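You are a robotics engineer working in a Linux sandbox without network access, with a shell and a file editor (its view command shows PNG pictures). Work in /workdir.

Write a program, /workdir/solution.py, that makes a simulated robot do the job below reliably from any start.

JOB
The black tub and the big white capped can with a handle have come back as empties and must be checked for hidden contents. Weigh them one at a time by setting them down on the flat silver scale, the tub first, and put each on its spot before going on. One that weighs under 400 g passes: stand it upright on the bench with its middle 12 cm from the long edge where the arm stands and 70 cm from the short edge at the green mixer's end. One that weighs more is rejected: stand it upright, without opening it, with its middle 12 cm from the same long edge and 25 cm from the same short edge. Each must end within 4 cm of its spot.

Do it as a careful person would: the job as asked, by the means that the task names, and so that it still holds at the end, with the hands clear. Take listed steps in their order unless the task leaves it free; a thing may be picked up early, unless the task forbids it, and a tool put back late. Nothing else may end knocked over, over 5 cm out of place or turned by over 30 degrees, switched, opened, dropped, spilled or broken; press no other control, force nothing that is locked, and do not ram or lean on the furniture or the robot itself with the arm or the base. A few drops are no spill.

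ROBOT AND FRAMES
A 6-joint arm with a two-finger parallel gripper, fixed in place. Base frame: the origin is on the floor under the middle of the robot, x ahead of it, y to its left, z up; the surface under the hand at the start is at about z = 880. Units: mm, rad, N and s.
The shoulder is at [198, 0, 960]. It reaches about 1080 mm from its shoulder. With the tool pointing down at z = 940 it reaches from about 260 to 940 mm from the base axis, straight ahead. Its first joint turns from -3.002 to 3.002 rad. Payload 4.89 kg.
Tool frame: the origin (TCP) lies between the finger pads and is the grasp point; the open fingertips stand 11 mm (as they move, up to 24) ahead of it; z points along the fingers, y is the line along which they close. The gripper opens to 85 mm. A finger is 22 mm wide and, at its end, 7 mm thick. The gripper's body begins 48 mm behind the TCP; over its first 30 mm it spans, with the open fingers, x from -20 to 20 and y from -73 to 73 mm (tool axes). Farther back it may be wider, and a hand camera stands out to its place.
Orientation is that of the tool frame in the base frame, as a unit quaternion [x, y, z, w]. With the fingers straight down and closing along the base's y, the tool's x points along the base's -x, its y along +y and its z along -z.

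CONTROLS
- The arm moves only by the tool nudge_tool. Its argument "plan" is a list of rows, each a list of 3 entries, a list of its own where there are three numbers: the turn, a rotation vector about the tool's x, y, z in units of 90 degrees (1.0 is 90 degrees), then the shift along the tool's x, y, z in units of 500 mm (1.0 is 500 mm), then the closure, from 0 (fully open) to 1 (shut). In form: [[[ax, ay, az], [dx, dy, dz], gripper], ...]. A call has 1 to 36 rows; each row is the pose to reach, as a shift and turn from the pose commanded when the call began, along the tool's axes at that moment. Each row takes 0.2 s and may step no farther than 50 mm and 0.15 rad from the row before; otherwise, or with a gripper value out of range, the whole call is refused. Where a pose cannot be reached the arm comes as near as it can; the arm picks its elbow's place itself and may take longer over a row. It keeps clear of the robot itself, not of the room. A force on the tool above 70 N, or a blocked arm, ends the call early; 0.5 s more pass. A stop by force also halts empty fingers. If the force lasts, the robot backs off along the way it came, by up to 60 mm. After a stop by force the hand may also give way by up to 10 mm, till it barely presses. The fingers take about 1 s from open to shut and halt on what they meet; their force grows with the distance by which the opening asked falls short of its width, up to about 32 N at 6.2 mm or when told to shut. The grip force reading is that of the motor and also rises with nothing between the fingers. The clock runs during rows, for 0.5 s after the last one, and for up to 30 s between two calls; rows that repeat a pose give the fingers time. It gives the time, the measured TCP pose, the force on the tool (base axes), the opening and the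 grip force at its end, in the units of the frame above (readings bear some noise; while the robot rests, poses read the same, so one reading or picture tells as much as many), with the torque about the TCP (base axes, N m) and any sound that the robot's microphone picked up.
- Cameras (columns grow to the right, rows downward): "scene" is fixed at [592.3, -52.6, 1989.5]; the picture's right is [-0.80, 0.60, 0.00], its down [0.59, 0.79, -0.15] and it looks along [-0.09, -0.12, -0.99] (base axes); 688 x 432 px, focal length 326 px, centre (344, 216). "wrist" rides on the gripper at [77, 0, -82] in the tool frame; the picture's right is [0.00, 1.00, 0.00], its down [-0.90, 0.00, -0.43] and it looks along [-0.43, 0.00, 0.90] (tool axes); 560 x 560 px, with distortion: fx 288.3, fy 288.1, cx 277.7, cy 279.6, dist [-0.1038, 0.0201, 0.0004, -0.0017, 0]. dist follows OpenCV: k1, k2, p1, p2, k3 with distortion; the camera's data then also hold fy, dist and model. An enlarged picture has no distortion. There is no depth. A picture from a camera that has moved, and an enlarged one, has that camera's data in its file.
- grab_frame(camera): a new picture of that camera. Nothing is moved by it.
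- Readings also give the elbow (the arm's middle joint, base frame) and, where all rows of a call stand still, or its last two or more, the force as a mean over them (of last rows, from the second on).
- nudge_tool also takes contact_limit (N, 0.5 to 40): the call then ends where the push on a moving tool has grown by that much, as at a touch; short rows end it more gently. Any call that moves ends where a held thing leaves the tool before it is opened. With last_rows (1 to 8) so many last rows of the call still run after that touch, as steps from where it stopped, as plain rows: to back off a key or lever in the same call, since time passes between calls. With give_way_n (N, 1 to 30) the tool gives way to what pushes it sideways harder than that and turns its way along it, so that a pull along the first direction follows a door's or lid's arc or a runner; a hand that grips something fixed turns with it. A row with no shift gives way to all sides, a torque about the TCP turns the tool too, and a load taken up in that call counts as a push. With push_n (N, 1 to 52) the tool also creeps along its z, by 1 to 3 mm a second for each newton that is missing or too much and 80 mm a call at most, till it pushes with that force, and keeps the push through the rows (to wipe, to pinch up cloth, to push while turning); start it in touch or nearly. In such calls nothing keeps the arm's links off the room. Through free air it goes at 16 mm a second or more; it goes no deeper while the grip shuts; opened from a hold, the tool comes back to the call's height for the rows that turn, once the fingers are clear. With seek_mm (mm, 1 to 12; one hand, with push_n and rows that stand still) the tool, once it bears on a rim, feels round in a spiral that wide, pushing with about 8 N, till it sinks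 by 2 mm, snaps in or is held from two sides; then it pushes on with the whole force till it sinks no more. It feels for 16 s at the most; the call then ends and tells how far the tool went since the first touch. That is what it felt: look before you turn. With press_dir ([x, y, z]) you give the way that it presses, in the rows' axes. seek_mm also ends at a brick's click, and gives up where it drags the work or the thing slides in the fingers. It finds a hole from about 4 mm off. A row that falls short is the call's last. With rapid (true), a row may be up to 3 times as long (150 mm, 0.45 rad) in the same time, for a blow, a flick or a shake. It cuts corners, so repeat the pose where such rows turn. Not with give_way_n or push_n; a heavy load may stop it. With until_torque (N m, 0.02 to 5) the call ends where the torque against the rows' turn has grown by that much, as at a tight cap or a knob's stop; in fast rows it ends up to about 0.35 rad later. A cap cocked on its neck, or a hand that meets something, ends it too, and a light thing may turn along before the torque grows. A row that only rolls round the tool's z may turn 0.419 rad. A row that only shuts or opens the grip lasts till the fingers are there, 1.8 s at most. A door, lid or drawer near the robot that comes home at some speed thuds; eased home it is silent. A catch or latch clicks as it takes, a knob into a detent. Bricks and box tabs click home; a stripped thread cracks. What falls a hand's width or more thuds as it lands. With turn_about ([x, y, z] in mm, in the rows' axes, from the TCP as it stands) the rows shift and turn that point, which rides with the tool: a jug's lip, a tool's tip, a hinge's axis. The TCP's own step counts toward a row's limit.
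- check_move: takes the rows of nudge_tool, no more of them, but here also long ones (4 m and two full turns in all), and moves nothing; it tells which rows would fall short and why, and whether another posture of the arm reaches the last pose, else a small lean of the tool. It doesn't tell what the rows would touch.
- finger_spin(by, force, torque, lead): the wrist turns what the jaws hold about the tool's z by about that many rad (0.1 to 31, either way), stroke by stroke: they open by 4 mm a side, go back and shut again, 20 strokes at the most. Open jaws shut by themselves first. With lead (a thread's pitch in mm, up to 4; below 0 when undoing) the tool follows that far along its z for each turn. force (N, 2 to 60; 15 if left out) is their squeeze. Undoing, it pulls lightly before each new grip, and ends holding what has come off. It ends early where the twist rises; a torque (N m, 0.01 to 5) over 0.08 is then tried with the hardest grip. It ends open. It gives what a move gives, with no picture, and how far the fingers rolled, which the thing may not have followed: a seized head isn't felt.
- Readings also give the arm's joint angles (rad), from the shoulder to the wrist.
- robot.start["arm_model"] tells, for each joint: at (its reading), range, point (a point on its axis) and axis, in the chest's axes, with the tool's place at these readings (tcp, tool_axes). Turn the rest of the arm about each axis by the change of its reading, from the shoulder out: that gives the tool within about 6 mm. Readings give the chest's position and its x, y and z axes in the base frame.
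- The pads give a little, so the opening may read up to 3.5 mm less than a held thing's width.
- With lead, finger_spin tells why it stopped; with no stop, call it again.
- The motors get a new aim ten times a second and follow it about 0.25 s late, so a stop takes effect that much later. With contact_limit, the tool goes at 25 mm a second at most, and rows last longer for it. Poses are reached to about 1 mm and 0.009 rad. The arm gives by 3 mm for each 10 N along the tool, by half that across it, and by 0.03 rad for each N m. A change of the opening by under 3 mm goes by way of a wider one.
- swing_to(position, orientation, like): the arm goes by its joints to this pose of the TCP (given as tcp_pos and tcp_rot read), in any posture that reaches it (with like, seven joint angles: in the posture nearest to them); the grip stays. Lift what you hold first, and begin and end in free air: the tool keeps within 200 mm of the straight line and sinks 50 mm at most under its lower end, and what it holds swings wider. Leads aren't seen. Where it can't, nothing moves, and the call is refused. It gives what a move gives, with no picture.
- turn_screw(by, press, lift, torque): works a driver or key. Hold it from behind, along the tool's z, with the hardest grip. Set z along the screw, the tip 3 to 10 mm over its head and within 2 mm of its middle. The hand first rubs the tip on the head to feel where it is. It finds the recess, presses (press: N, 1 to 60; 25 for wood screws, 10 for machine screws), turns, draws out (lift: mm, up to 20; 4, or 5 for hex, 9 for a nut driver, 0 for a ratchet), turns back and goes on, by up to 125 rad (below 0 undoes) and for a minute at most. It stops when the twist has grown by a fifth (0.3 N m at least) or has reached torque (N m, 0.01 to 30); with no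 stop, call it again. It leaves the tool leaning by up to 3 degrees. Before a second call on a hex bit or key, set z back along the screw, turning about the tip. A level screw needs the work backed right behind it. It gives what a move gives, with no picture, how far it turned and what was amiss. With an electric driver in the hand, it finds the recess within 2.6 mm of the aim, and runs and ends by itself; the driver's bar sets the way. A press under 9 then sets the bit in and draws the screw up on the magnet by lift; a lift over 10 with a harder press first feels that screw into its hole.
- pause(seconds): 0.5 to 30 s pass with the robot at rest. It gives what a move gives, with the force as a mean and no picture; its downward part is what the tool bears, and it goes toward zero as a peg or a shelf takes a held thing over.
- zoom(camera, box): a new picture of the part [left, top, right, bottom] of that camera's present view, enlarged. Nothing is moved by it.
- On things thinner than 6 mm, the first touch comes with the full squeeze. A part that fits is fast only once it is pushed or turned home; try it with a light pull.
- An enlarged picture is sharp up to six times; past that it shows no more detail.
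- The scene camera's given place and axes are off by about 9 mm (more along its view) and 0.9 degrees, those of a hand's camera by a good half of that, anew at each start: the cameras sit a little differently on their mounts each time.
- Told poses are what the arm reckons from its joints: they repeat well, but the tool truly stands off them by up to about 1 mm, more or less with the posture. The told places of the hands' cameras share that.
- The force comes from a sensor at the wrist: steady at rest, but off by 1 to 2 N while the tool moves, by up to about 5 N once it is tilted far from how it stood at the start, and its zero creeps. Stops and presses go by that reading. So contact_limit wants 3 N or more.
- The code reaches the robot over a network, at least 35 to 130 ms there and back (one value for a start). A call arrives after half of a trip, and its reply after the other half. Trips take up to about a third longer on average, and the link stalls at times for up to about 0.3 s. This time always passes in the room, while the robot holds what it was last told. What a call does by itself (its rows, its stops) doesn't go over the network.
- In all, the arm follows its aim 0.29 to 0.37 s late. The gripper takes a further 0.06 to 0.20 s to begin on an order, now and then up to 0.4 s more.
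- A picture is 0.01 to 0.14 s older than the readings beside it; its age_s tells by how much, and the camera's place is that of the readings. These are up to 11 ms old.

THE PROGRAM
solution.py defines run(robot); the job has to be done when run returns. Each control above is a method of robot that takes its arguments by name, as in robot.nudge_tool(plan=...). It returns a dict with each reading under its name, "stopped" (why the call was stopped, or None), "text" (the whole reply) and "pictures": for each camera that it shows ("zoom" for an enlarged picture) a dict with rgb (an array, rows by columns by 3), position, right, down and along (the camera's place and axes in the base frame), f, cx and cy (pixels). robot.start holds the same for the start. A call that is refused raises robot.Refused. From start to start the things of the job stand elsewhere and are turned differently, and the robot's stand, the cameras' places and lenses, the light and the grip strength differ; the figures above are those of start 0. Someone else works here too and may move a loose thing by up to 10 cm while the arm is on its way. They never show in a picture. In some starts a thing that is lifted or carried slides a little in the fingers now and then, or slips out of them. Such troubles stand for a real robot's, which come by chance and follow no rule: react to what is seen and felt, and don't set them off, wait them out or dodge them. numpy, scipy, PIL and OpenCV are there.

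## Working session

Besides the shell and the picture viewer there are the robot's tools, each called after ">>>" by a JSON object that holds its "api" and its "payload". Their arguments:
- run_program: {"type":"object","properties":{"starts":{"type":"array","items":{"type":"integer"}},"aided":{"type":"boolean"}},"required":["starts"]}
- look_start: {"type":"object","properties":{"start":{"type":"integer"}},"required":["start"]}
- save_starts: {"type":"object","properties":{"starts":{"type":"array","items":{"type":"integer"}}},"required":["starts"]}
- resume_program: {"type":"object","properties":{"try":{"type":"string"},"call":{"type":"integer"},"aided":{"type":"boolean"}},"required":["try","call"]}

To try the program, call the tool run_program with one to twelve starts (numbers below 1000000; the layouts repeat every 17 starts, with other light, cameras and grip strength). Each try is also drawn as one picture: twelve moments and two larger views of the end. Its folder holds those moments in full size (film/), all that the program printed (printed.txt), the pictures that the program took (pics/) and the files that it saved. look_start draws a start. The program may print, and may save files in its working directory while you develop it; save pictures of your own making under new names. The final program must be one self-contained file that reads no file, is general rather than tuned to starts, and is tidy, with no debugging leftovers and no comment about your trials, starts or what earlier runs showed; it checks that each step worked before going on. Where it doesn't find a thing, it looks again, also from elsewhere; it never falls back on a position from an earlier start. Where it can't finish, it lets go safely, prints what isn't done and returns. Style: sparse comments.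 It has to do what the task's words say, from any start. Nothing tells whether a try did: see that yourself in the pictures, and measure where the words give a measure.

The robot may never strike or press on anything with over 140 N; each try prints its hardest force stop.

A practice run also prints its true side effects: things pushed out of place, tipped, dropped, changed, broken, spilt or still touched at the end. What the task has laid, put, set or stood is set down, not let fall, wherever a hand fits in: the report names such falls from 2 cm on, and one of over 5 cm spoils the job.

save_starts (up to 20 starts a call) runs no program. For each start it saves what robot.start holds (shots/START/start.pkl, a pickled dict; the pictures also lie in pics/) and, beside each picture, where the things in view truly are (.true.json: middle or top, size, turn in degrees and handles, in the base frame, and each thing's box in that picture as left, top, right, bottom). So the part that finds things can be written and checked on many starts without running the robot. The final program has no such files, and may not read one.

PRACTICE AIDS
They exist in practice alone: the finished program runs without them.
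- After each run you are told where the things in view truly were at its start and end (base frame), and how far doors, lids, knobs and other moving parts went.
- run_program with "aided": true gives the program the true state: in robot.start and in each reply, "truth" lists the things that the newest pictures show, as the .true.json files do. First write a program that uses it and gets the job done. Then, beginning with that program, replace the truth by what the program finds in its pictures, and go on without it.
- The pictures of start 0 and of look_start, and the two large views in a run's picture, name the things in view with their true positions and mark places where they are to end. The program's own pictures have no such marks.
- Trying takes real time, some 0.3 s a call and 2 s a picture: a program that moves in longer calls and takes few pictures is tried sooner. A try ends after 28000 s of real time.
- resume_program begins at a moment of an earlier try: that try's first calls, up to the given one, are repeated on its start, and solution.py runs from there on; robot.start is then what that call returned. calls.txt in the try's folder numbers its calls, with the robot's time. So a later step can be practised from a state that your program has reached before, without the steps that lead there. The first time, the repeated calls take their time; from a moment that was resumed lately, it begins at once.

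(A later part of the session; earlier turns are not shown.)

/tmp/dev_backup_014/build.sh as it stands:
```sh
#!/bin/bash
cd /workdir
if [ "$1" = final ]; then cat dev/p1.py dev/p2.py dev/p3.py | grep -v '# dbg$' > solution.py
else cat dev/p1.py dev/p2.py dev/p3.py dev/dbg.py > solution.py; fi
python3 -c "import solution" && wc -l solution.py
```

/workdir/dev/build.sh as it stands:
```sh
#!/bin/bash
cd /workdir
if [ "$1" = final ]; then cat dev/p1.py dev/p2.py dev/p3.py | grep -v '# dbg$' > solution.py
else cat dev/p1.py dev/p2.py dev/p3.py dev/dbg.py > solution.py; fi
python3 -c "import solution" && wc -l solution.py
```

View /workdir/runs/020_start124/film.png

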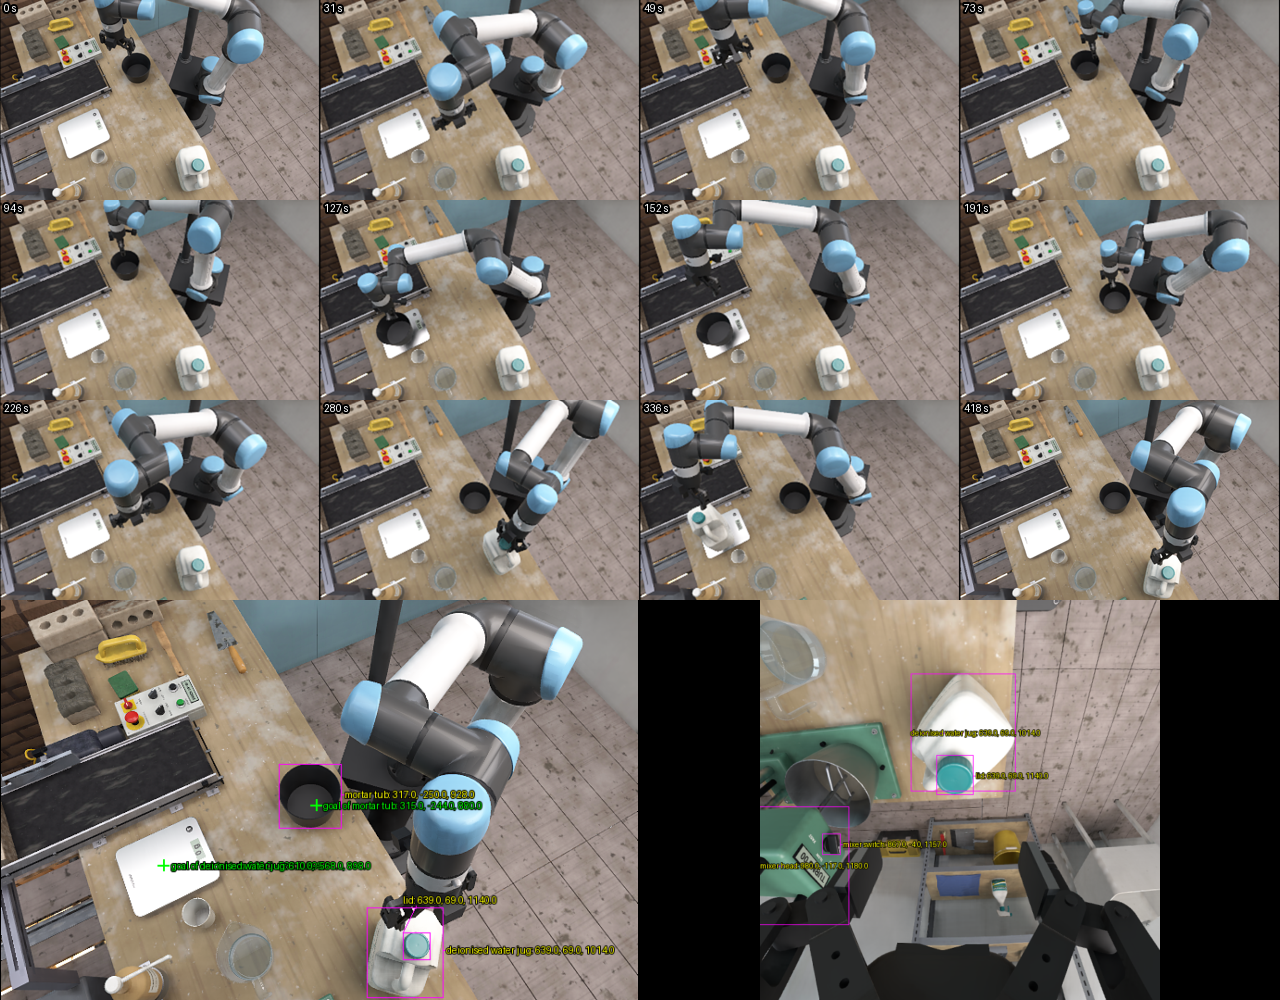

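```bash
cd /workdir && dev/build.sh final && awk 'length>120{print FILENAME": "FNR": "length}' solution.py; python3 -m pyflakes solution.py 2>&1 | head; sed -n '/^class Job/,$p' solution.py
```

```text
994 solution.py
solution.py: 689: 122
solution.py: 808: 126
solution.py: 915: 122
python3.13: No module named pyflakes
class Job:
    # Where the hand goes to look: degrees from the bench's inward direction toward the mixer,
    # distance from the arm's base, height, the camera's turn from outward, and its lean back.
    WIDE_LOOKS = [(0, 450, 1390, 0, 15), (-30, 450, 1390, 0, 8), (0, 640, 1290, 0, -6), (32, 500, 1380, 0, 5)]
    MIXER_END_LOOKS = [(56, 560, 1330, 30, -20), (47, 600, 1300, -47, 0)]
    MIDDLE_LOOKS = [(27, 600, 1300, 5, 3), (20, 560, 1300, 70, 0), (-10, 560, 1300, -80, 5)]

    def __init__(self, robot):
        self.robot, self.arm = robot, Arm(robot)
        self.items = [Tub(), Can()]
        self.spots = {}
        self.inward, self.side = 0.0, 1
        self.bench = self.scale = self.taken = self.unknown = None

    def tour(self, looks, shift=0):
        views = []
        for angle, distance, height, turn, lean in looks:
            outward = self.inward + self.side * np.radians(angle + shift)
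            x, y, _ = self.arm.shoulder + distance * heading(outward)
            angles = [outward + self.side * np.radians(turn), np.radians(lean), 0]
            if any(self.arm.travel(np.r_[x, y, z, angles]) for z in (height, 1280)):
                views.append(self.arm.look())
        return views

    def full_tour(self, shift=0):
        return self.tour(sorted(self.WIDE_LOOKS + self.MIXER_END_LOOKS + self.MIDDLE_LOOKS), shift)

    def get_bearings(self):
        """Finds the bench's edges and all that stands on it."""
        base = np.r_[self.arm.shoulder[:2], BENCH_Z]
        span = np.arange(-700, 701, 10.0)
        pictures = self.robot.start["pictures"]
        firsts = View(pictures["scene"]), View(pictures["wrist"], shows_gripper=True)
        self.inward = max((find_edge([view], base, np.radians(np.arange(-180, 180, 2)), np.arange(60, 620, 8.0), span, 48)
                           for view in firsts), key=lambda edge: edge[2])[0]
        views = []
        for shift in (0, -15, 15):
            views += self.tour(self.WIDE_LOOKS, shift)
            side = mixer_side(views, base + 250 * heading(self.inward), self.inward)
            if side:
                break
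        else:
            raise Unfinished("the green mixer is not to be seen")
        self.side = side
        views += self.tour(self.MIXER_END_LOOKS + self.MIDDLE_LOOKS)
        self.arm.mount_error, height = calibrate(views)
        if abs(height - BENCH_Z) > 7:
            base[2] = height

        angles = self.inward + np.radians(np.arange(-5, 5.1, 0.25))
        self.inward, offset, contrast = find_edge(views, base, angles, np.arange(100, 600, 2.0), span, 10)
        if contrast < 0.06:
            raise Unfinished("the bench's long edge is not to be seen")
        front, along = base + offset * heading(self.inward), self.inward - side * np.pi / 2
        self.bench = Bench(front - 800 * heading(along), along, self.inward)
        self.find_things(views)

        for shift in (0, 8, -8):
            views += self.tour(self.MIXER_END_LOOKS, shift) if shift else []
            hulls = [item.hull() for item in self.items]
            offset, contrast = find_end([view.without(hulls) for view in views], front, along, self.inward)
            if contrast > 0.22:
                break
        else:
            raise Unfinished("the bench's short edge is not to be seen")
        self.bench = Bench(front + offset * heading(along), along, self.inward)
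        self.map_bench(views)

    def find_things(self, views):
        """Adds views from elsewhere while something is missing."""
        for shift in (0, -10, 10):
            views += self.full_tour(shift) if shift else []
            missing = [item.name for item in self.items if not item.find(views, self.bench, self.level_at)]
            if not missing:
                hulls = [item.hull() for item in self.items]
                scale = find_scale([view.without(hulls) for view in views], self.bench, self.scale)
                if scale is not None:
                    self.scale = scale
                    return
                missing = ["scale"]
        raise Unfinished(f"the {missing[0]} is not to be found standing on the bench")

    def map_bench(self, views):
        ground = self.bench.grid(CELL)
        hulls = [item.hull() for item in self.items] + [placed(SCALE.top + 8 * SCALE.normals, self.scale)]
        taken, unknown = floor_plan([view.without(hulls) for view in views], ground)
        known = (np.minimum(*self.bench.measures(ground)) < 20) | (SCALE.distance(ground, self.scale) < 16)
        for item in self.items:
            known |= item.body.distance(ground, item.pose) < 16
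        self.taken, self.unknown = taken & ~known, unknown & ~known

    def survey(self):
        views = self.full_tour()
        self.find_things(views)
        self.map_bench(views)

    def level_at(self, pose):
        on_scale = self.scale is not None and SCALE.distance(pose[:3], self.scale) < 0
        return self.bench.corner[2] + on_scale * SCALE_TOP

    def from_scale(self, item, poses):
        return SCALE.distance(placed(item.body.top, poses), self.scale).min(axis=-1)

    def other(self, item):
        return self.items[1 - self.items.index(item)]

    def locate(self, item):
        """Looks from two sides at where the item was last, and failing that everywhere."""
        for _ in range(2):
            top = item.pose[:3] + item.marker.heights[1] * UP
            height = max(TRAVEL_Z, top[2] + 150)
            views = []
            for turn in (-0.6, 0.6, 0, -1.3, 1.3):
                if len(views) < 2 and self.arm.face(top, self.arm.outward(top) + turn, height):
                    views.append(self.arm.look())
            if views and item.find(views, self.bench, self.level_at, near=item.pose):
                pose, match = item.marker.fit(views, item.pose, (6, 3, 2), free_height=True)
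                if 6 < abs(pose[2] - item.pose[2]) < 28 and SCALE.distance(pose[:3], self.scale) < 90:
                    item.pose = pose  # astride the scale's edge
                return
            self.survey()

    def room(self, item):
        """For each cell of the bench, the distance to what the item must not touch."""
        ground, other = self.bench.grid(CELL), self.other(item)
        taken = self.taken & (item.body.distance(ground, item.pose) > 10)
        room = CELL * (ndimage.distance_transform_edt(~taken) - ndimage.distance_transform_edt(taken)) + 6
        return np.float32(np.minimum(room, other.body.distance(ground, other.pose)))

    def route(self, item, goal):
        """The item's poses on a low way round the other things, lifted high only where there is none."""
        cell, other = 3 * CELL, self.other(item)
        ground, room = self.bench.grid(CELL)[::3, ::3], self.room(item)[::3, ::3]
        yaws = item.pose[3] + np.radians([0] if item.body.round else np.arange(0, 180, 15))
        around = self.bench.point(*np.meshgrid(*[np.arange(-14, 15) * cell] * 2))
        footprints = [np.uint8(item.body.distance(around, np.r_[self.bench.corner, yaw]) < 2) for yaw in yaws]
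        clearance = np.array([cv2.erode(room, footprint) for footprint in footprints])
        between = np.float32(other.body.distance(ground, other.pose))
        cost = 1 + 15 * np.exp(-np.maximum(clearance, -30) / 15)
        cost += 300 * (np.array([cv2.erode(between, footprint) for footprint in footprints]) < 3)
        cost += 30 * np.array([cv2.filter2D(np.float32(self.unknown[::3, ::3]), -1, f / f.sum()) for f in footprints])
        cost += np.maximum(0, 100 - np.minimum(*self.bench.measures(ground))) / 4

        start, end = (np.unravel_index(apart(ground, p).argmin(), room.shape) for p in (item.pose, goal))
        final_cost = 60 * cost[(slice(None), *end)]
        if SCALE.distance(goal, self.scale) < 0:
            final_cost += 300 * np.cos(yaws - self.scale[3]) ** 2  # broadside to the display
        turns, rows, columns = cheapest_path(cost, start, end, final_cost, cell)
        tight = clearance[turns, rows, columns]
        if tight[-1] < -8:
            raise Unfinished(f"something stands where the {item.name} has to go")
        poses = np.c_[ground[rows, columns], np.unwrap(yaws[turns], period=np.pi)]
        poses = np.vstack([item.pose, ndimage.gaussian_filter1d(poses, 2, axis=0, mode="nearest"), np.r_[goal, poses[-1, 3]]])
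        blocked = ndimage.binary_dilation(np.r_[False, tight < min(-8, tight[0] - 4), False], iterations=4)
        heights = np.where(blocked, HIGH_CARRY, LOW_CARRY + SCALE_TOP * (self.from_scale(item, poses) < 30))
        poses[:, 2] = self.bench.corner[2] + ndimage.uniform_filter1d(heights, 3, mode="nearest")
        return np.vstack([item.pose, poses, np.r_[goal[:2], self.level_at(goal), poses[-1, 3]]])

    def choose_grip(self, item, route, failed):
        """The hand's poses along the route, for the most comfortable grip that reaches all of it."""
        arm, other = self.arm, self.other(item)
        room, ground = self.room(item)[::4, ::4], self.bench.grid(CELL)[::4, ::4]
        progress = np.r_[0, np.linspace(0, 1, len(route) - 2), 1]

        def key_poses(hands):
            between = hands[np.linspace(1, len(hands) - 2, 14).round().astype(int)]
            return np.vstack([backed(hands[0], HOVER), hands[0], between, hands[-1], backed(hands[-1], RETREAT)])

        def discomfort(hands):
            poses = key_poses(hands)
            wrist = wrap(poses[:, 3] - arm.outward(poses))
            cost = 20 * np.mean(wrist ** 2) + 150 * abs(hands[0, 4]) + 15 * abs(hands[-1, 3] - hands[0, 3])
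            cost += 300 * max(0, np.abs(wrist).max() - 2.1) + 3 * max(0, arm.stretch(poses).max() - EASY_REACH)
            cost += 2 * max(0, 350 - apart(poses, arm.shoulder).min())
            cost += sum(60 for grasp in failed if apart(grasp, hands[0]) < 20 and abs(wrap(grasp - hands[0])[3]) < 0.4)
            if item.marker.heights[1] < HIGH_CARRY:
                ends = hands[[0, -1]]
                fingers = [end[:3] + side * 50 * heading(end[3] + np.pi / 2) for end in ends for side in (-1, 1)]
                cost += sum(3 * max(0, 30 - room.flat[apart(ground, finger).argmin()]) for finger in fingers)
                cost += 4 * max(0, 140 - other.body.distance(poses[:, :3], other.pose).min())
            return cost

        options = [item.hand(route, bearing + route[:, 3] - route[0, 3] + twist * progress, style)
                   for bearing in np.radians(np.arange(0, 360, 15)) for twist in item.twists for style in item.styles]
        for hands in sorted(options, key=discomfort)[:40]:
            way = arm.way_to(backed(hands[0], HOVER))
            if way is not None and arm.reaches(np.vstack([way, key_poses(hands)[1:]])):
                return hands
        raise Unfinished(f"the arm can't reach all the way with the {item.name}")

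    def reach_for(self, item, grasp):
        """Closes in, looking again at each stage; tells whether the fingers are now around it."""
        arm, expected = self.arm, item.pose.copy()
        if not arm.travel(backed(grasp, HOVER)):
            return False
        for distance in (40, 0):
            pose, match = item.marker.fit([arm.look()], item.pose, (8, 4, 2))
            if match < GOOD_MATCH or apart(pose, expected) > 15:
                return False
            item.pose = pose
            target = backed(grasp + np.r_[(pose - expected)[:3], 0, 0, 0], distance)
            if not arm.follow([target], step=8, contact_limit=8):
                return False
        return True

    def take_hold(self, item):
        self.arm.unloaded = self.arm.load()
        self.arm.grip(1.0)
        return item.gap[0] < self.arm.reading["finger_gap"] < item.gap[1]

    def carry(self, item, route, hands):
        """Lifts and carries in stages; what has slid is set down where there is room, to be gripped anew."""
        arm, sag = self.arm, 0.0
        stops = np.linspace(1, len(route) - 2, len(route) // 14 + 2).round().astype(int)
        for before, here in zip(np.r_[0, stops], stops):
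            stage = hands[before + 1:here + 1]
            if sag > SLID and arm.reaches(stage + [0, 0, sag, 0, 0, 0]):
                stage = stage + [0, 0, sag, 0, 0, 0]
            arrived = arm.follow(stage, step=20 if before else 8, turn=0.08)
            item.pose = route[here] + np.r_[(arm.pose - hands[here])[:3], 0]
            if "left the tool" in (arm.reading["stopped"] or "") or arm.reading["finger_gap"] < item.gap[0] / 2:
                break
            view = arm.look()
            sag = item.sag(view, arm.pose)
            if here == 1 and sag < SLID:
                item.felt = arm.load() - arm.unloaded
            has_room = here == 1 or self.from_scale(item, item.pose) > 15
            if not arrived or here == stops[-1] or (sag > SLID and has_room):
                self.set_down(item, sag)
                break
        item.pose[2] = self.level_at(item.pose)

    def set_down(self, item, sag):
        """Lowers the item until the hand no longer bears it."""
        arm = self.arm
        foot = arm.pose[2] - item.pose[2]
        for _ in range(3):
            arm.lower(arm.pose[2] - foot - self.bench.corner[2] + 12, 3 + max(0, item.felt) / 5)
            if arm.pose[2] - foot - max(0, sag) < self.level_at(item.pose) + 10:
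                break
        for _ in range(5):
            borne = arm.load() - arm.unloaded
            if borne < 2:
                break
            arm.follow([arm.pose - [0, 0, 0.3 * borne + 0.3, 0, 0, 0]], step=1)

    def let_go(self):
        self.arm.grip(0.0)
        self.arm.follow([backed(self.arm.pose, RETREAT)], step=15)

    def make_way(self, item, goal):
        """Moves the other item aside if it stands where this one has to go."""
        other = self.other(item)
        needed = np.linalg.norm(item.body.top[:, :2], axis=1).max()
        if other.body.distance(goal, other.pose) > needed + 5:
            return
        if other in self.spots:
            raise Unfinished(f"the {other.name} already stands where the {item.name} has to go")
        ground = self.bench.grid(CELL)
        free = np.minimum.reduce([self.room(other), SCALE.distance(ground, self.scale), apart(ground, goal) - needed - 60,
                                  np.minimum(*self.bench.measures(ground)) + 10]) > 115
        if not free.any():
            raise Unfinished(f"the {other.name} is in the way and there is no room for it")
        self.bring(other, ground[free][apart(ground[free], other.pose).argmin()], 30)

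    def bring(self, item, goal, tolerance):
        self.locate(item)
        failed = []
        for _ in range(10):
            if apart(item.pose, goal) < tolerance:
                return
            self.make_way(item, goal)
            route = self.route(item, goal)
            hands = self.choose_grip(item, route, failed)
            if self.reach_for(item, hands[0]) and self.take_hold(item):
                self.carry(item, route, hands)
            else:
                failed.append(hands[0])
            self.let_go()
            self.locate(item)
        if apart(item.pose, goal) >= tolerance:
            raise Unfinished(f"the {item.name} could not be brought to its place")

    def read_scale(self):
        """A reading that two pictures agree on."""
        display, readings = display_grid(self.scale, 4.0, 10), []
        for turn in (0, 0.4, -0.4, 0.8, -0.8):
            if self.arm.face(display.mean(axis=(0, 1)), self.scale[3] + turn, TRAVEL_Z + 20):
                for _ in range(2):
                    grams = read_display(self.arm.look_closely(display), self.scale)
                    if grams is not None and any(abs(grams - earlier) <= 2 for earlier in readings):
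                        return grams
                    readings += [] if grams is None else [grams]
        return None

    def weigh(self, item):
        """The scale's reading counts where it agrees roughly with what the wrist felt."""
        zero = None
        for _ in range(4):
            zero = self.read_scale() if zero is None else zero
            if zero is not None:
                self.bring(item, placed(np.array([[PAN_OFFSET, 0, SCALE_TOP]]), self.scale)[0], 15)
                shown, felt = self.read_scale(), item.felt * 1000 / 9.81
                if shown is not None and abs(shown - zero - felt) < 150 + 0.2 * felt:
                    return shown - zero
            self.survey()
        raise Unfinished(f"the scale gave no trustworthy weight for the {item.name}")

    def do(self):
        self.get_bearings()
        for item in self.items:
            if self.spots:
                self.survey()
            grams = self.weigh(item)
            passed = grams < LIMIT_GRAMS
            print(f"The {item.name} weighs {grams} g: {'passed' if passed else 'rejected'}.")
            spot = self.bench.point(*(PASS_SPOT if passed else REJECT_SPOT))
            self.bring(item, spot, 15)
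            self.spots[item] = spot
        for item, spot in self.spots.items():
            self.bring(item, spot, 22)

    def withdraw(self):
        """Leaves the hand open and well above everything."""
        if self.arm.closure:
            self.arm.lower(HIGH_CARRY + 10, 4)
            self.let_go()
        self.arm.follow([self.arm.over(self.arm.pose, 0)])


def run(robot):
    job = Job(robot)
    try:
        job.do()
        print("Both are weighed and stand on their spots.")
    except (Unfinished, robot.Refused) as trouble:
        left = [item.name for item in job.items if item not in job.spots]
        print(f"Not finished: {trouble}. Not on its spot: {', '.join(left) or 'unchecked'}.")
    job.withdraw()
```

```bash
cd /workdir && cat dev/build.sh && wc -l dev/*.py solution.py && cat dev/p1.py
```

```text
#!/bin/bash
cd /workdir
if [ "$1" = final ]; then cat dev/p1.py dev/p2.py dev/p3.py | grep -v '# dbg$' > solution.py
else cat dev/p1.py dev/p2.py dev/p3.py dev/dbg.py > solution.py; fi
python3 -c "import solution" && wc -l solution.py
    30 dev/base.py
    29 dev/dbg.py
    32 dev/e1.py
    52 dev/e2.py
    23 dev/e3.py
    16 dev/e4.py
    17 dev/e5.py
     6 dev/err.py
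    28 dev/glyph.py
     9 dev/ld.py
    19 dev/mkset.py
    15 dev/mont.py
   339 dev/p1.py
   318 dev/p2.py
   364 dev/p3.py
     3 dev/sub.py
    21 dev/sum.py
    14 dev/t1.py
    19 dev/t10.py
    21 dev/t2.py
    29 dev/t3.py
    34 dev/t4.py
    14 dev/t5.py
    24 dev/t6.py
    13 dev/t7.py
    25 dev/t8.py
    22 dev/t9.py
    20 dev/t_first.py
    16 dev/t_ocr2.py
    34 dev/t_sag.py
    30 dev/t_sag2.py
    18 dev/t_sag3.py
    17 dev/t_sag4.py
    24 dev/t_scale.py
    26 dev/t_short.py
    24 dev/t_short2.py
    12 dev/t_short3.py
    26 dev/t_short4.py
   109 dev/vis.py
   994 solution.py
  2886 total
"""Weigh the returned tub and can, and stand each on the spot that its weight calls for."""
import copy
import itertools
import re

import cv2
import numpy as np
from scipy import ndimage, sparse
from scipy.interpolate import interp1d
from scipy.optimize import least_squares
from scipy.sparse.csgraph import dijkstra
from scipy.spatial.transform import Rotation

LIMIT_GRAMS = 400
PASS_SPOT = (700, 120)  # from the short edge at the mixer's end, from the long edge
REJECT_SPOT = (250, 120)
BENCH_Z = 880.0
TRAVEL_Z = 1240.0
EASY_REACH = 875.0
LOW_CARRY, HIGH_CARRY = 48.0, 170.0  # room to sag in the fingers; clear of cups and jugs
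SLID = 11.0
HOVER, RETREAT = 100.0, 60.0
CELL = 2.5
GOOD_MATCH = 0.38
UP = np.array([0.0, 0.0, 1.0])

# Weights of log red, green and blue that bring out a colour.
LIGHT = np.float32([1, 1, 1]) / 3
YELLOW = np.float32([0.5, 0.5, -1])
STRAW = np.float32([0, 1, -1])  # a yellow that holds where red is overexposed
RED = np.float32([1, -1, 0])
TEAL = np.float32([-1, 0.5, 0.5])
PALE = np.float32([-0.3, -0.3, 1])

# Where the open gripper shows in the wrist picture.
GRIPPER_OUTLINE = np.array([[0, 385], [65, 375], [115, 305], [205, 305], [215, 465], [345, 465],
                            [355, 305], [445, 305], [495, 375], [560, 385], [560, 560], [0, 560]])

GLYPH_NAMES = "0123456789g"
GLYPH_SHEET = """
..####.. ..+##... ..####+. ..####+. ....##+. .######. ..+###+. ######## .+####+. .+####.. .+###.##
.######. .####... .######+ .######+ ...+##+. +######. .######. ######## .##++##+ +######. +##++###
+##..##+ ##.##... +##..### ##+..### ...###+. +#+..... +##..+#+ .....+#+ +#+..+#+ ##+..##+ ##+..+##
##+..+## +..##... .+...+## .....+## ..+#+#+. +#+..... ##+..... .....##. +#+..+#+ ##...+## ##+...##
##...+## ...##... .....##+ .....##+ ..#+.#+. +#####.. ##.+#+.. ....##+. .##..##. ##+..+## ##....##
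##....## ...##... ....+##. ...###+. .##..#+. +######. #######. ...+##.. .+####+. ###..### ##+...##
##....## ...##... ...###.. ...####. .#+..#+. +#+..### ###..### ...##+.. .##++##. .####### +##..###
##...+## ...##... ..###... .....+## ##..+##. .....+## ##+...## ..+##... ##+..+## ..##+.## .#######
##+..+## ...##... .###.... ++....## ######## ......## ##+...## ..##+... ##....## .....+## ..++..##
+##..##+ ...##... +##..... ##+..+## +++++##+ ##+..### +##..+## ..##+... ##+..+## +#+..##+ .+...+##
.######. ######## ######## +######+ .....#+. +######. .######. ..##.... +##++##+ +######. +##++##+
..####.. ######## ######## .+####+. .....#+. .+####.. ..####.. ..##.... .+####+. .+###+.. .+####+.
"""


class Unfinished(Exception):
    """A step could not be done."""


def heading(angle):
    angle = np.asarray(angle, float)
    return np.stack([np.cos(angle), np.sin(angle), np.zeros_like(angle)], -1)


def azimuth(vector):
    return np.arctan2(vector[..., 1], vector[..., 0])


def wrap(angle, period=2 * np.pi):
    return (angle + period / 2) % period - period / 2


def apart(a, b):
    return np.hypot(a[..., 0] - b[..., 0], a[..., 1] - b[..., 1])


def placed(points, pose):
    """A thing's own points in the base frame; a pose is x, y, z of its foot and its yaw."""
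    pose = np.asarray(pose, float)[..., None, :]
    x, y = heading(pose[..., 3]), heading(pose[..., 3] + np.pi / 2)
    return pose[..., :3] + points[..., :1] * x + points[..., 1:2] * y + points[..., 2:] * UP


def blur(image, sigma):
    return cv2.GaussianBlur(image, (0, 0), sigma)


class View:
    """A picture and the camera that took it."""

    def __init__(self, picture, mount_error=np.zeros(6), shows_gripper=False):
        self.rgb = np.ascontiguousarray(np.asarray(picture["rgb"])[:, :, :3])
        self.log = np.log(blur(self.rgb.astype(np.float32), 0.7) + 8)
        self.clear = np.ones(self.rgb.shape[:2], np.uint8)
        if shows_gripper:
            cv2.fillPoly(self.clear, [GRIPPER_OUTLINE], 0)
        self.told_position = np.array(picture["position"], float)
        axes = np.array([picture["right"], picture["down"], picture["along"]], float)
        self.told_axes = Rotation.from_matrix(axes.T).as_matrix()
        self.focal = np.array([picture["f"], picture.get("fy", picture["f"])], float)
        self.centre = np.array([picture["cx"], picture["cy"]], float)
        self.dist = np.array(picture.get("dist", np.zeros(5)), float)
        self.correct(mount_error)

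    def correct(self, mount_error):
        self.position = self.told_position + self.told_axes @ mount_error[:3]
        self.axes = self.told_axes @ Rotation.from_rotvec(mount_error[3:6]).as_matrix()

    def project(self, points):
        local = (points - self.position) @ self.axes
        depth = np.maximum(local[..., 2], 1e-3)
        x, y = local[..., 0] / depth, local[..., 1] / depth
        r2 = np.minimum(x * x + y * y, 3.5)
        k1, k2, p1, p2, k3 = self.dist
        radial = 1 + r2 * (k1 + r2 * (k2 + r2 * k3))
        pixels = np.stack([x * radial + 2 * p1 * x * y + p2 * (r2 + 2 * x * x),
                           y * radial + 2 * p2 * x * y + p1 * (r2 + 2 * y * y)], -1)
        return np.where(r2[..., None] < 3.5, pixels * self.focal + self.centre, -1e4)

    def bearings(self, pixels):
        matrix = np.eye(3)
        matrix[[0, 1], [0, 1]], matrix[:2, 2] = self.focal, self.centre
        flat = cv2.undistortPointsIter(np.reshape(pixels, (-1, 1, 2)), matrix, self.dist, None, None,
                                       (cv2.TERM_CRITERIA_COUNT, 20, 0))[:, 0]
        rays = np.c_[flat, np.ones(len(flat))]
        return rays / np.linalg.norm(rays, axis=1, keepdims=True)

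    def sample(self, points):
        """Log colours at a 2-D array of points, and which of them are in view."""
        pixels = self.project(points).astype(np.float32)
        colours = cv2.remap(self.log, pixels, None, cv2.INTER_LINEAR, borderMode=cv2.BORDER_REPLICATE)
        return colours, cv2.remap(self.clear, pixels, None, cv2.INTER_NEAREST) > 0

    def without(self, hulls):
        """The same view, with these bodies blanked out."""
        view = copy.copy(self)
        view.clear = self.clear.copy()
        for pixels in map(self.project, hulls):
            pixels = pixels[pixels[:, 0] > -1e4]
            if len(pixels) > 2:
                cv2.fillConvexPoly(view.clear, cv2.convexHull(pixels.astype(np.int32)), 0)
        return view


def calibrate(views):
    """The wrist camera's mounting error and the bench's height, from features that views share."""
    sift = cv2.SIFT_create(1500, contrastThreshold=0.012)
    features = [sift.detectAndCompute(cv2.cvtColor(v.rgb, cv2.COLOR_RGB2GRAY), v.clear) for v in views]
    bearings = [v.bearings([k.pt for k in keys]) for v, (keys, _) in zip(views, features)]
    matches = [(i, j, bearings[i][best.queryIdx], bearings[j][best.trainIdx])
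               for i in range(len(views)) for j in range(i)
               for best, second in cv2.BFMatcher().knnMatch(features[i][1], features[j][1], k=2)
               if best.distance < 0.75 * second.distance]
    if len(matches) < 40:
        raise Unfinished("the wrist pictures show too little to measure with")
    first, second, first_rays, second_rays = map(np.array, zip(*matches))

    def misses(guess):
        for view in views:
            view.correct(guess)
        positions, axes = np.array([v.position for v in views]), np.array([v.axes for v in views])
        p, a = positions[first], np.einsum("nij,nj->ni", axes[first], first_rays)
        q, b = positions[second], np.einsum("nij,nj->ni", axes[second], second_rays)
        baseline = (q - p) / np.linalg.norm(q - p, axis=1, keepdims=True)
        na, nb = np.cross(baseline, a), np.cross(baseline, b)
        pixels = views[0].focal[0] * np.sum(na * b, 1) / np.sqrt(np.sum(na * na + nb * nb, 1))
        on_bench = p + a * (guess[6] - p[:, 2:]) / a[:, 2:] - q - b * (guess[6] - q[:, 2:]) / b[:, 2:]
        return pixels, on_bench[:, :2]

    told = guess = np.r_[np.zeros(6), BENCH_Z]
    doubt = np.array([12, 12, 12, 0.02, 0.02, 0.02, 3])
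    for pixel_gate, bench_gate, softness in ((14, 0, 3), (4, 25, 1), (1.5, 6, 0.5), (1.2, 3.5, 0.4)):
        pixels, on_bench = misses(guess)
        good = np.abs(pixels) < pixel_gate
        flat = good & (np.linalg.norm(on_bench, axis=1) < bench_gate)

        def residuals(trial):
            pixels, on_bench = misses(trial)
            return np.r_[pixels[good], on_bench[flat].ravel() / 3, (trial - told) / doubt]

        guess = least_squares(residuals, guess, loss="cauchy", f_scale=softness, x_scale=doubt).x
    misses(guess)
    return guess[:6], guess[6]


def wood_colour(views):
    """The bench is the one large yellowish thing in view."""
    colours = np.concatenate([v.log[v.clear > 0] for v in views])
    yellow = colours @ YELLOW
    low, high = np.percentile(yellow, [75, 95])
    return np.median(colours[(yellow > low) & (yellow < high)], axis=0)


def wooden(off):
    """How like the bench a colour is, from how far it lies off the wood's: 0 to 1."""
    return np.exp(-(off @ STRAW / 0.12) ** 4 - (off @ RED / 0.16) ** 4 - (off @ LIGHT / 0.8) ** 4)


def find_edge(views, origin, angles, offsets, span, width):
    """The line beyond which the wood begins: its normal's angle, its offset and its contrast."""
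    wood = wood_colour(views)
    reach = round(width / (offsets[1] - offsets[0]))
    contrast = np.zeros((len(angles), len(offsets)))
    for row, angle in zip(contrast, angles):
        points = origin + offsets[:, None, None] * heading(angle) + span[:, None] * heading(angle + np.pi / 2)
        for view in views:
            colours, seen = view.sample(points)
            sums = np.cumsum(wooden(colours - wood), axis=0)
            step = (sums[2 * reach:] - 2 * sums[reach:-reach] + sums[:-2 * reach]) / reach
            row[reach:-reach] += np.mean(step * (seen[2 * reach:] & seen[:-2 * reach]), axis=1) / len(views)
    i, j = np.unravel_index(contrast.argmax(), contrast.shape)
    return angles[i], (offsets[j] + offsets[j + 1]) / 2, contrast[i, j]


def find_end(views, front, along, inward):
    """The offset at which a long stretch of wood begins sharply, as all views agree, and its contrast."""
    offsets, depths = np.arange(-1300, -200, 2.0), np.arange(10, 231, 4.0)
    points = front + offsets[:, None, None] * heading(along) + depths[:, None] * heading(inward)
    wood = wood_colour(views)
    colours, seen = map(np.array, zip(*(view.sample(points) for view in views)))
    share = (np.sum(seen * wooden(colours - wood), axis=(0, 2)) + 4) / (np.sum(seen, axis=(0, 2)) + 10)
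    sharp, broad = (ndimage.convolve1d(share, np.repeat([1, -1], n) / n, mode="nearest") for n in (5, 100))
    best = np.argmax(sharp * (broad > 0.7 * broad.max()))
    return offsets[best:best + 2].mean(), min(sharp[best], broad[best])


def mixer_side(views, front, inward):
    """+1 if the green mixer stands to the left of the arm, -1 if to the right, 0 if it isn't seen."""
    wood = wood_colour(views)
    sideways, depth = np.meshgrid(np.arange(-1100, 1101, 10), np.arange(100, 700, 10))
    points = front + sideways[..., None] * heading(inward + np.pi / 2) + depth[..., None] * heading(inward)
    green = np.zeros(depth.shape, bool)
    for view in views:
        colours, seen = view.sample(points)
        off = colours - wood
        green |= seen & (off @ RED < -0.35) & (off[..., 1] - off[..., 2] > -0.12) & (off @ LIGHT > -1.2)
    left, right = np.sum(green & (sideways > 0)), np.sum(green & (sideways < 0))
    return int(np.sign(left - right)) if max(left, right) > 2 * min(left, right) + 100 else 0


class Bench:
    """Measures from the corner where the arm's long edge meets the mixer's short edge."""

    def __init__(self, corner, along, inward):
        self.corner, self.along, self.inward = corner, heading(along), heading(inward)

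    def point(self, along, inward):
        along, inward = np.asarray(along, float)[..., None], np.asarray(inward, float)[..., None]
        return self.corner + along * self.along + inward * self.inward

    def measures(self, points):
        offsets = points[..., :3] - self.corner
        return offsets @ self.along, offsets @ self.inward

    def grid(self, cell):
        return self.point(*np.meshgrid(np.arange(-50, 1500, cell), np.arange(-50, 800, cell)))


class Shape:
    """An upright body with a rounded outline, and the colour in which it stands out."""

    def __init__(self, length, width, corner, heights, colour, taper=0.0, shift=0.0):
        self.half, self.corner, self.heights = np.array([length, width]) / 2, corner, heights
        self.colour = np.float32(colour)
        self.round = corner == length / 2
        rays = heading(np.linspace(0, 2 * np.pi, 64, endpoint=False))
        box = rays / np.max(np.abs(rays[:, :2]) / self.half, axis=1, keepdims=True)
        inner = np.r_[self.half - corner, 0]
        core = np.clip(box, -inner, inner)
        self.normals = (box - core) / np.linalg.norm(box - core, axis=1, keepdims=True)
        self.bottom = core + (corner - taper) * self.normals + [shift, 0, heights[0]]
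        self.top = core + corner * self.normals + [shift, 0, heights[1]]

    def distance(self, points, pose):
        """From the outline, seen from above; below zero within it."""
        offset = points - pose[:3]
        local = np.abs(np.stack([offset @ heading(pose[3]), offset @ heading(pose[3] + np.pi / 2)], -1))
        return np.linalg.norm(np.maximum(local - self.half + self.corner, 0), axis=-1) - self.corner

    def match(self, views, poses, margin):
        """For each pose, how well the silhouette lies on an edge of this colour: up to 1."""
        bottom, top = placed(self.bottom, poses), placed(self.top, poses)
        normals = placed(self.normals, poses) - poses[:, None, :3]
        wall = np.cross(np.cross(UP, normals), top - bottom)
        total, count = 0.0, 0.0
        for view in views:
            facing = np.sum(wall * (view.position - top), axis=-1, keepdims=True) > 0
            outline = np.where(facing, bottom, top)
            inside, seen_inside = view.sample(outline - margin * normals)
            outside, seen_outside = view.sample(outline + margin * normals)
            step, seen = (inside - outside) @ self.colour, seen_inside & seen_outside
            total = total + np.sum(seen * step / (np.abs(step) + 1), axis=1)
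            count = count + np.sum(seen, axis=1)
        return total / np.maximum(count, 0.4 * len(self.top))

    def fit(self, views, pose, margins, free_height=False):
        """Climbs from a guess to the best pose; also gives the match there."""
        size = np.array([1, 1, free_height, 0 if self.round else 1 / self.half[0]], float)
        moves = np.stack(np.meshgrid(*[[0, -s, s] if s else [0] for s in size]), -1).reshape(-1, 4)
        for margin in margins:
            for stride in (margin / 2, margin / 5):
                for _ in range(12):
                    matches = self.match(views, pose + stride * moves, margin)
                    pose = pose + stride * moves[matches.argmax()]
                    if matches.argmax() == 0:
                        break
        return pose, matches.max()

    def candidates(self, views, ground, cell, level, allowed, count=4):
        """Places on a grid where a patch of this colour and size shows at the height of the top."""
        points = ground.copy()
        points[..., 2] = level + self.heights[1]
        offsets = np.arange(-round(1.6 * self.half[0] / cell), round(1.6 * self.half[0] / cell) + 1) * cell
        radius = np.hypot(*np.meshgrid(offsets, offsets))
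        kernels = [np.float32(radius < 0.9 * self.half.min()),
                   np.float32((radius > 1.15 * self.half.max()) & (radius < 1.6 * self.half.max()))]
        total, weight = 0.0, 0.5
        for view in views:
            colours, seen = view.sample(points)
            seen = np.float32(seen)
            shares = [cv2.filter2D(seen, -1, k / k.sum()) for k in kernels]
            disc, ring = [cv2.filter2D(seen * (colours @ self.colour), -1, k / k.sum()) / (share + 1e-3)
                          for k, share in zip(kernels, shares)]
            trust = np.minimum(*shares) ** 2
            total, weight = total + trust * np.tanh((disc - ring) / 3), weight + trust
        score = np.where(allowed, total / weight, -1)
        peaks = (score == ndimage.maximum_filter(score, len(offsets) // 2)) & (score > 0.02)
        return [np.r_[p[:2], level, 0] for p in points[peaks][np.argsort(-score[peaks])[:count]]]


TUB = Shape(162, 162, 81, (0, 95), -LIGHT / 0.3, taper=11)
RIM = Shape(162, 162, 81, (94, 95), -LIGHT / 0.3)
CAP = Shape(48, 48, 24, (249, 271), TEAL / 0.2)
CAN = Shape(170, 118, 28, (4, 126), PALE / 0.12)
CAN_SHOULDER = Shape(116, 112, 30, (209, 210), PALE / 0.12, shift=-27)  # the handle is on the other side
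SCALE = Shape(230, 200, 18, (17, 18), PALE / 0.12)
SCALE_TOP = 18.0
PAN_OFFSET = 18.0  # from the scale's middle, away from the display
DISPLAY_OFFSET = 85.0
```

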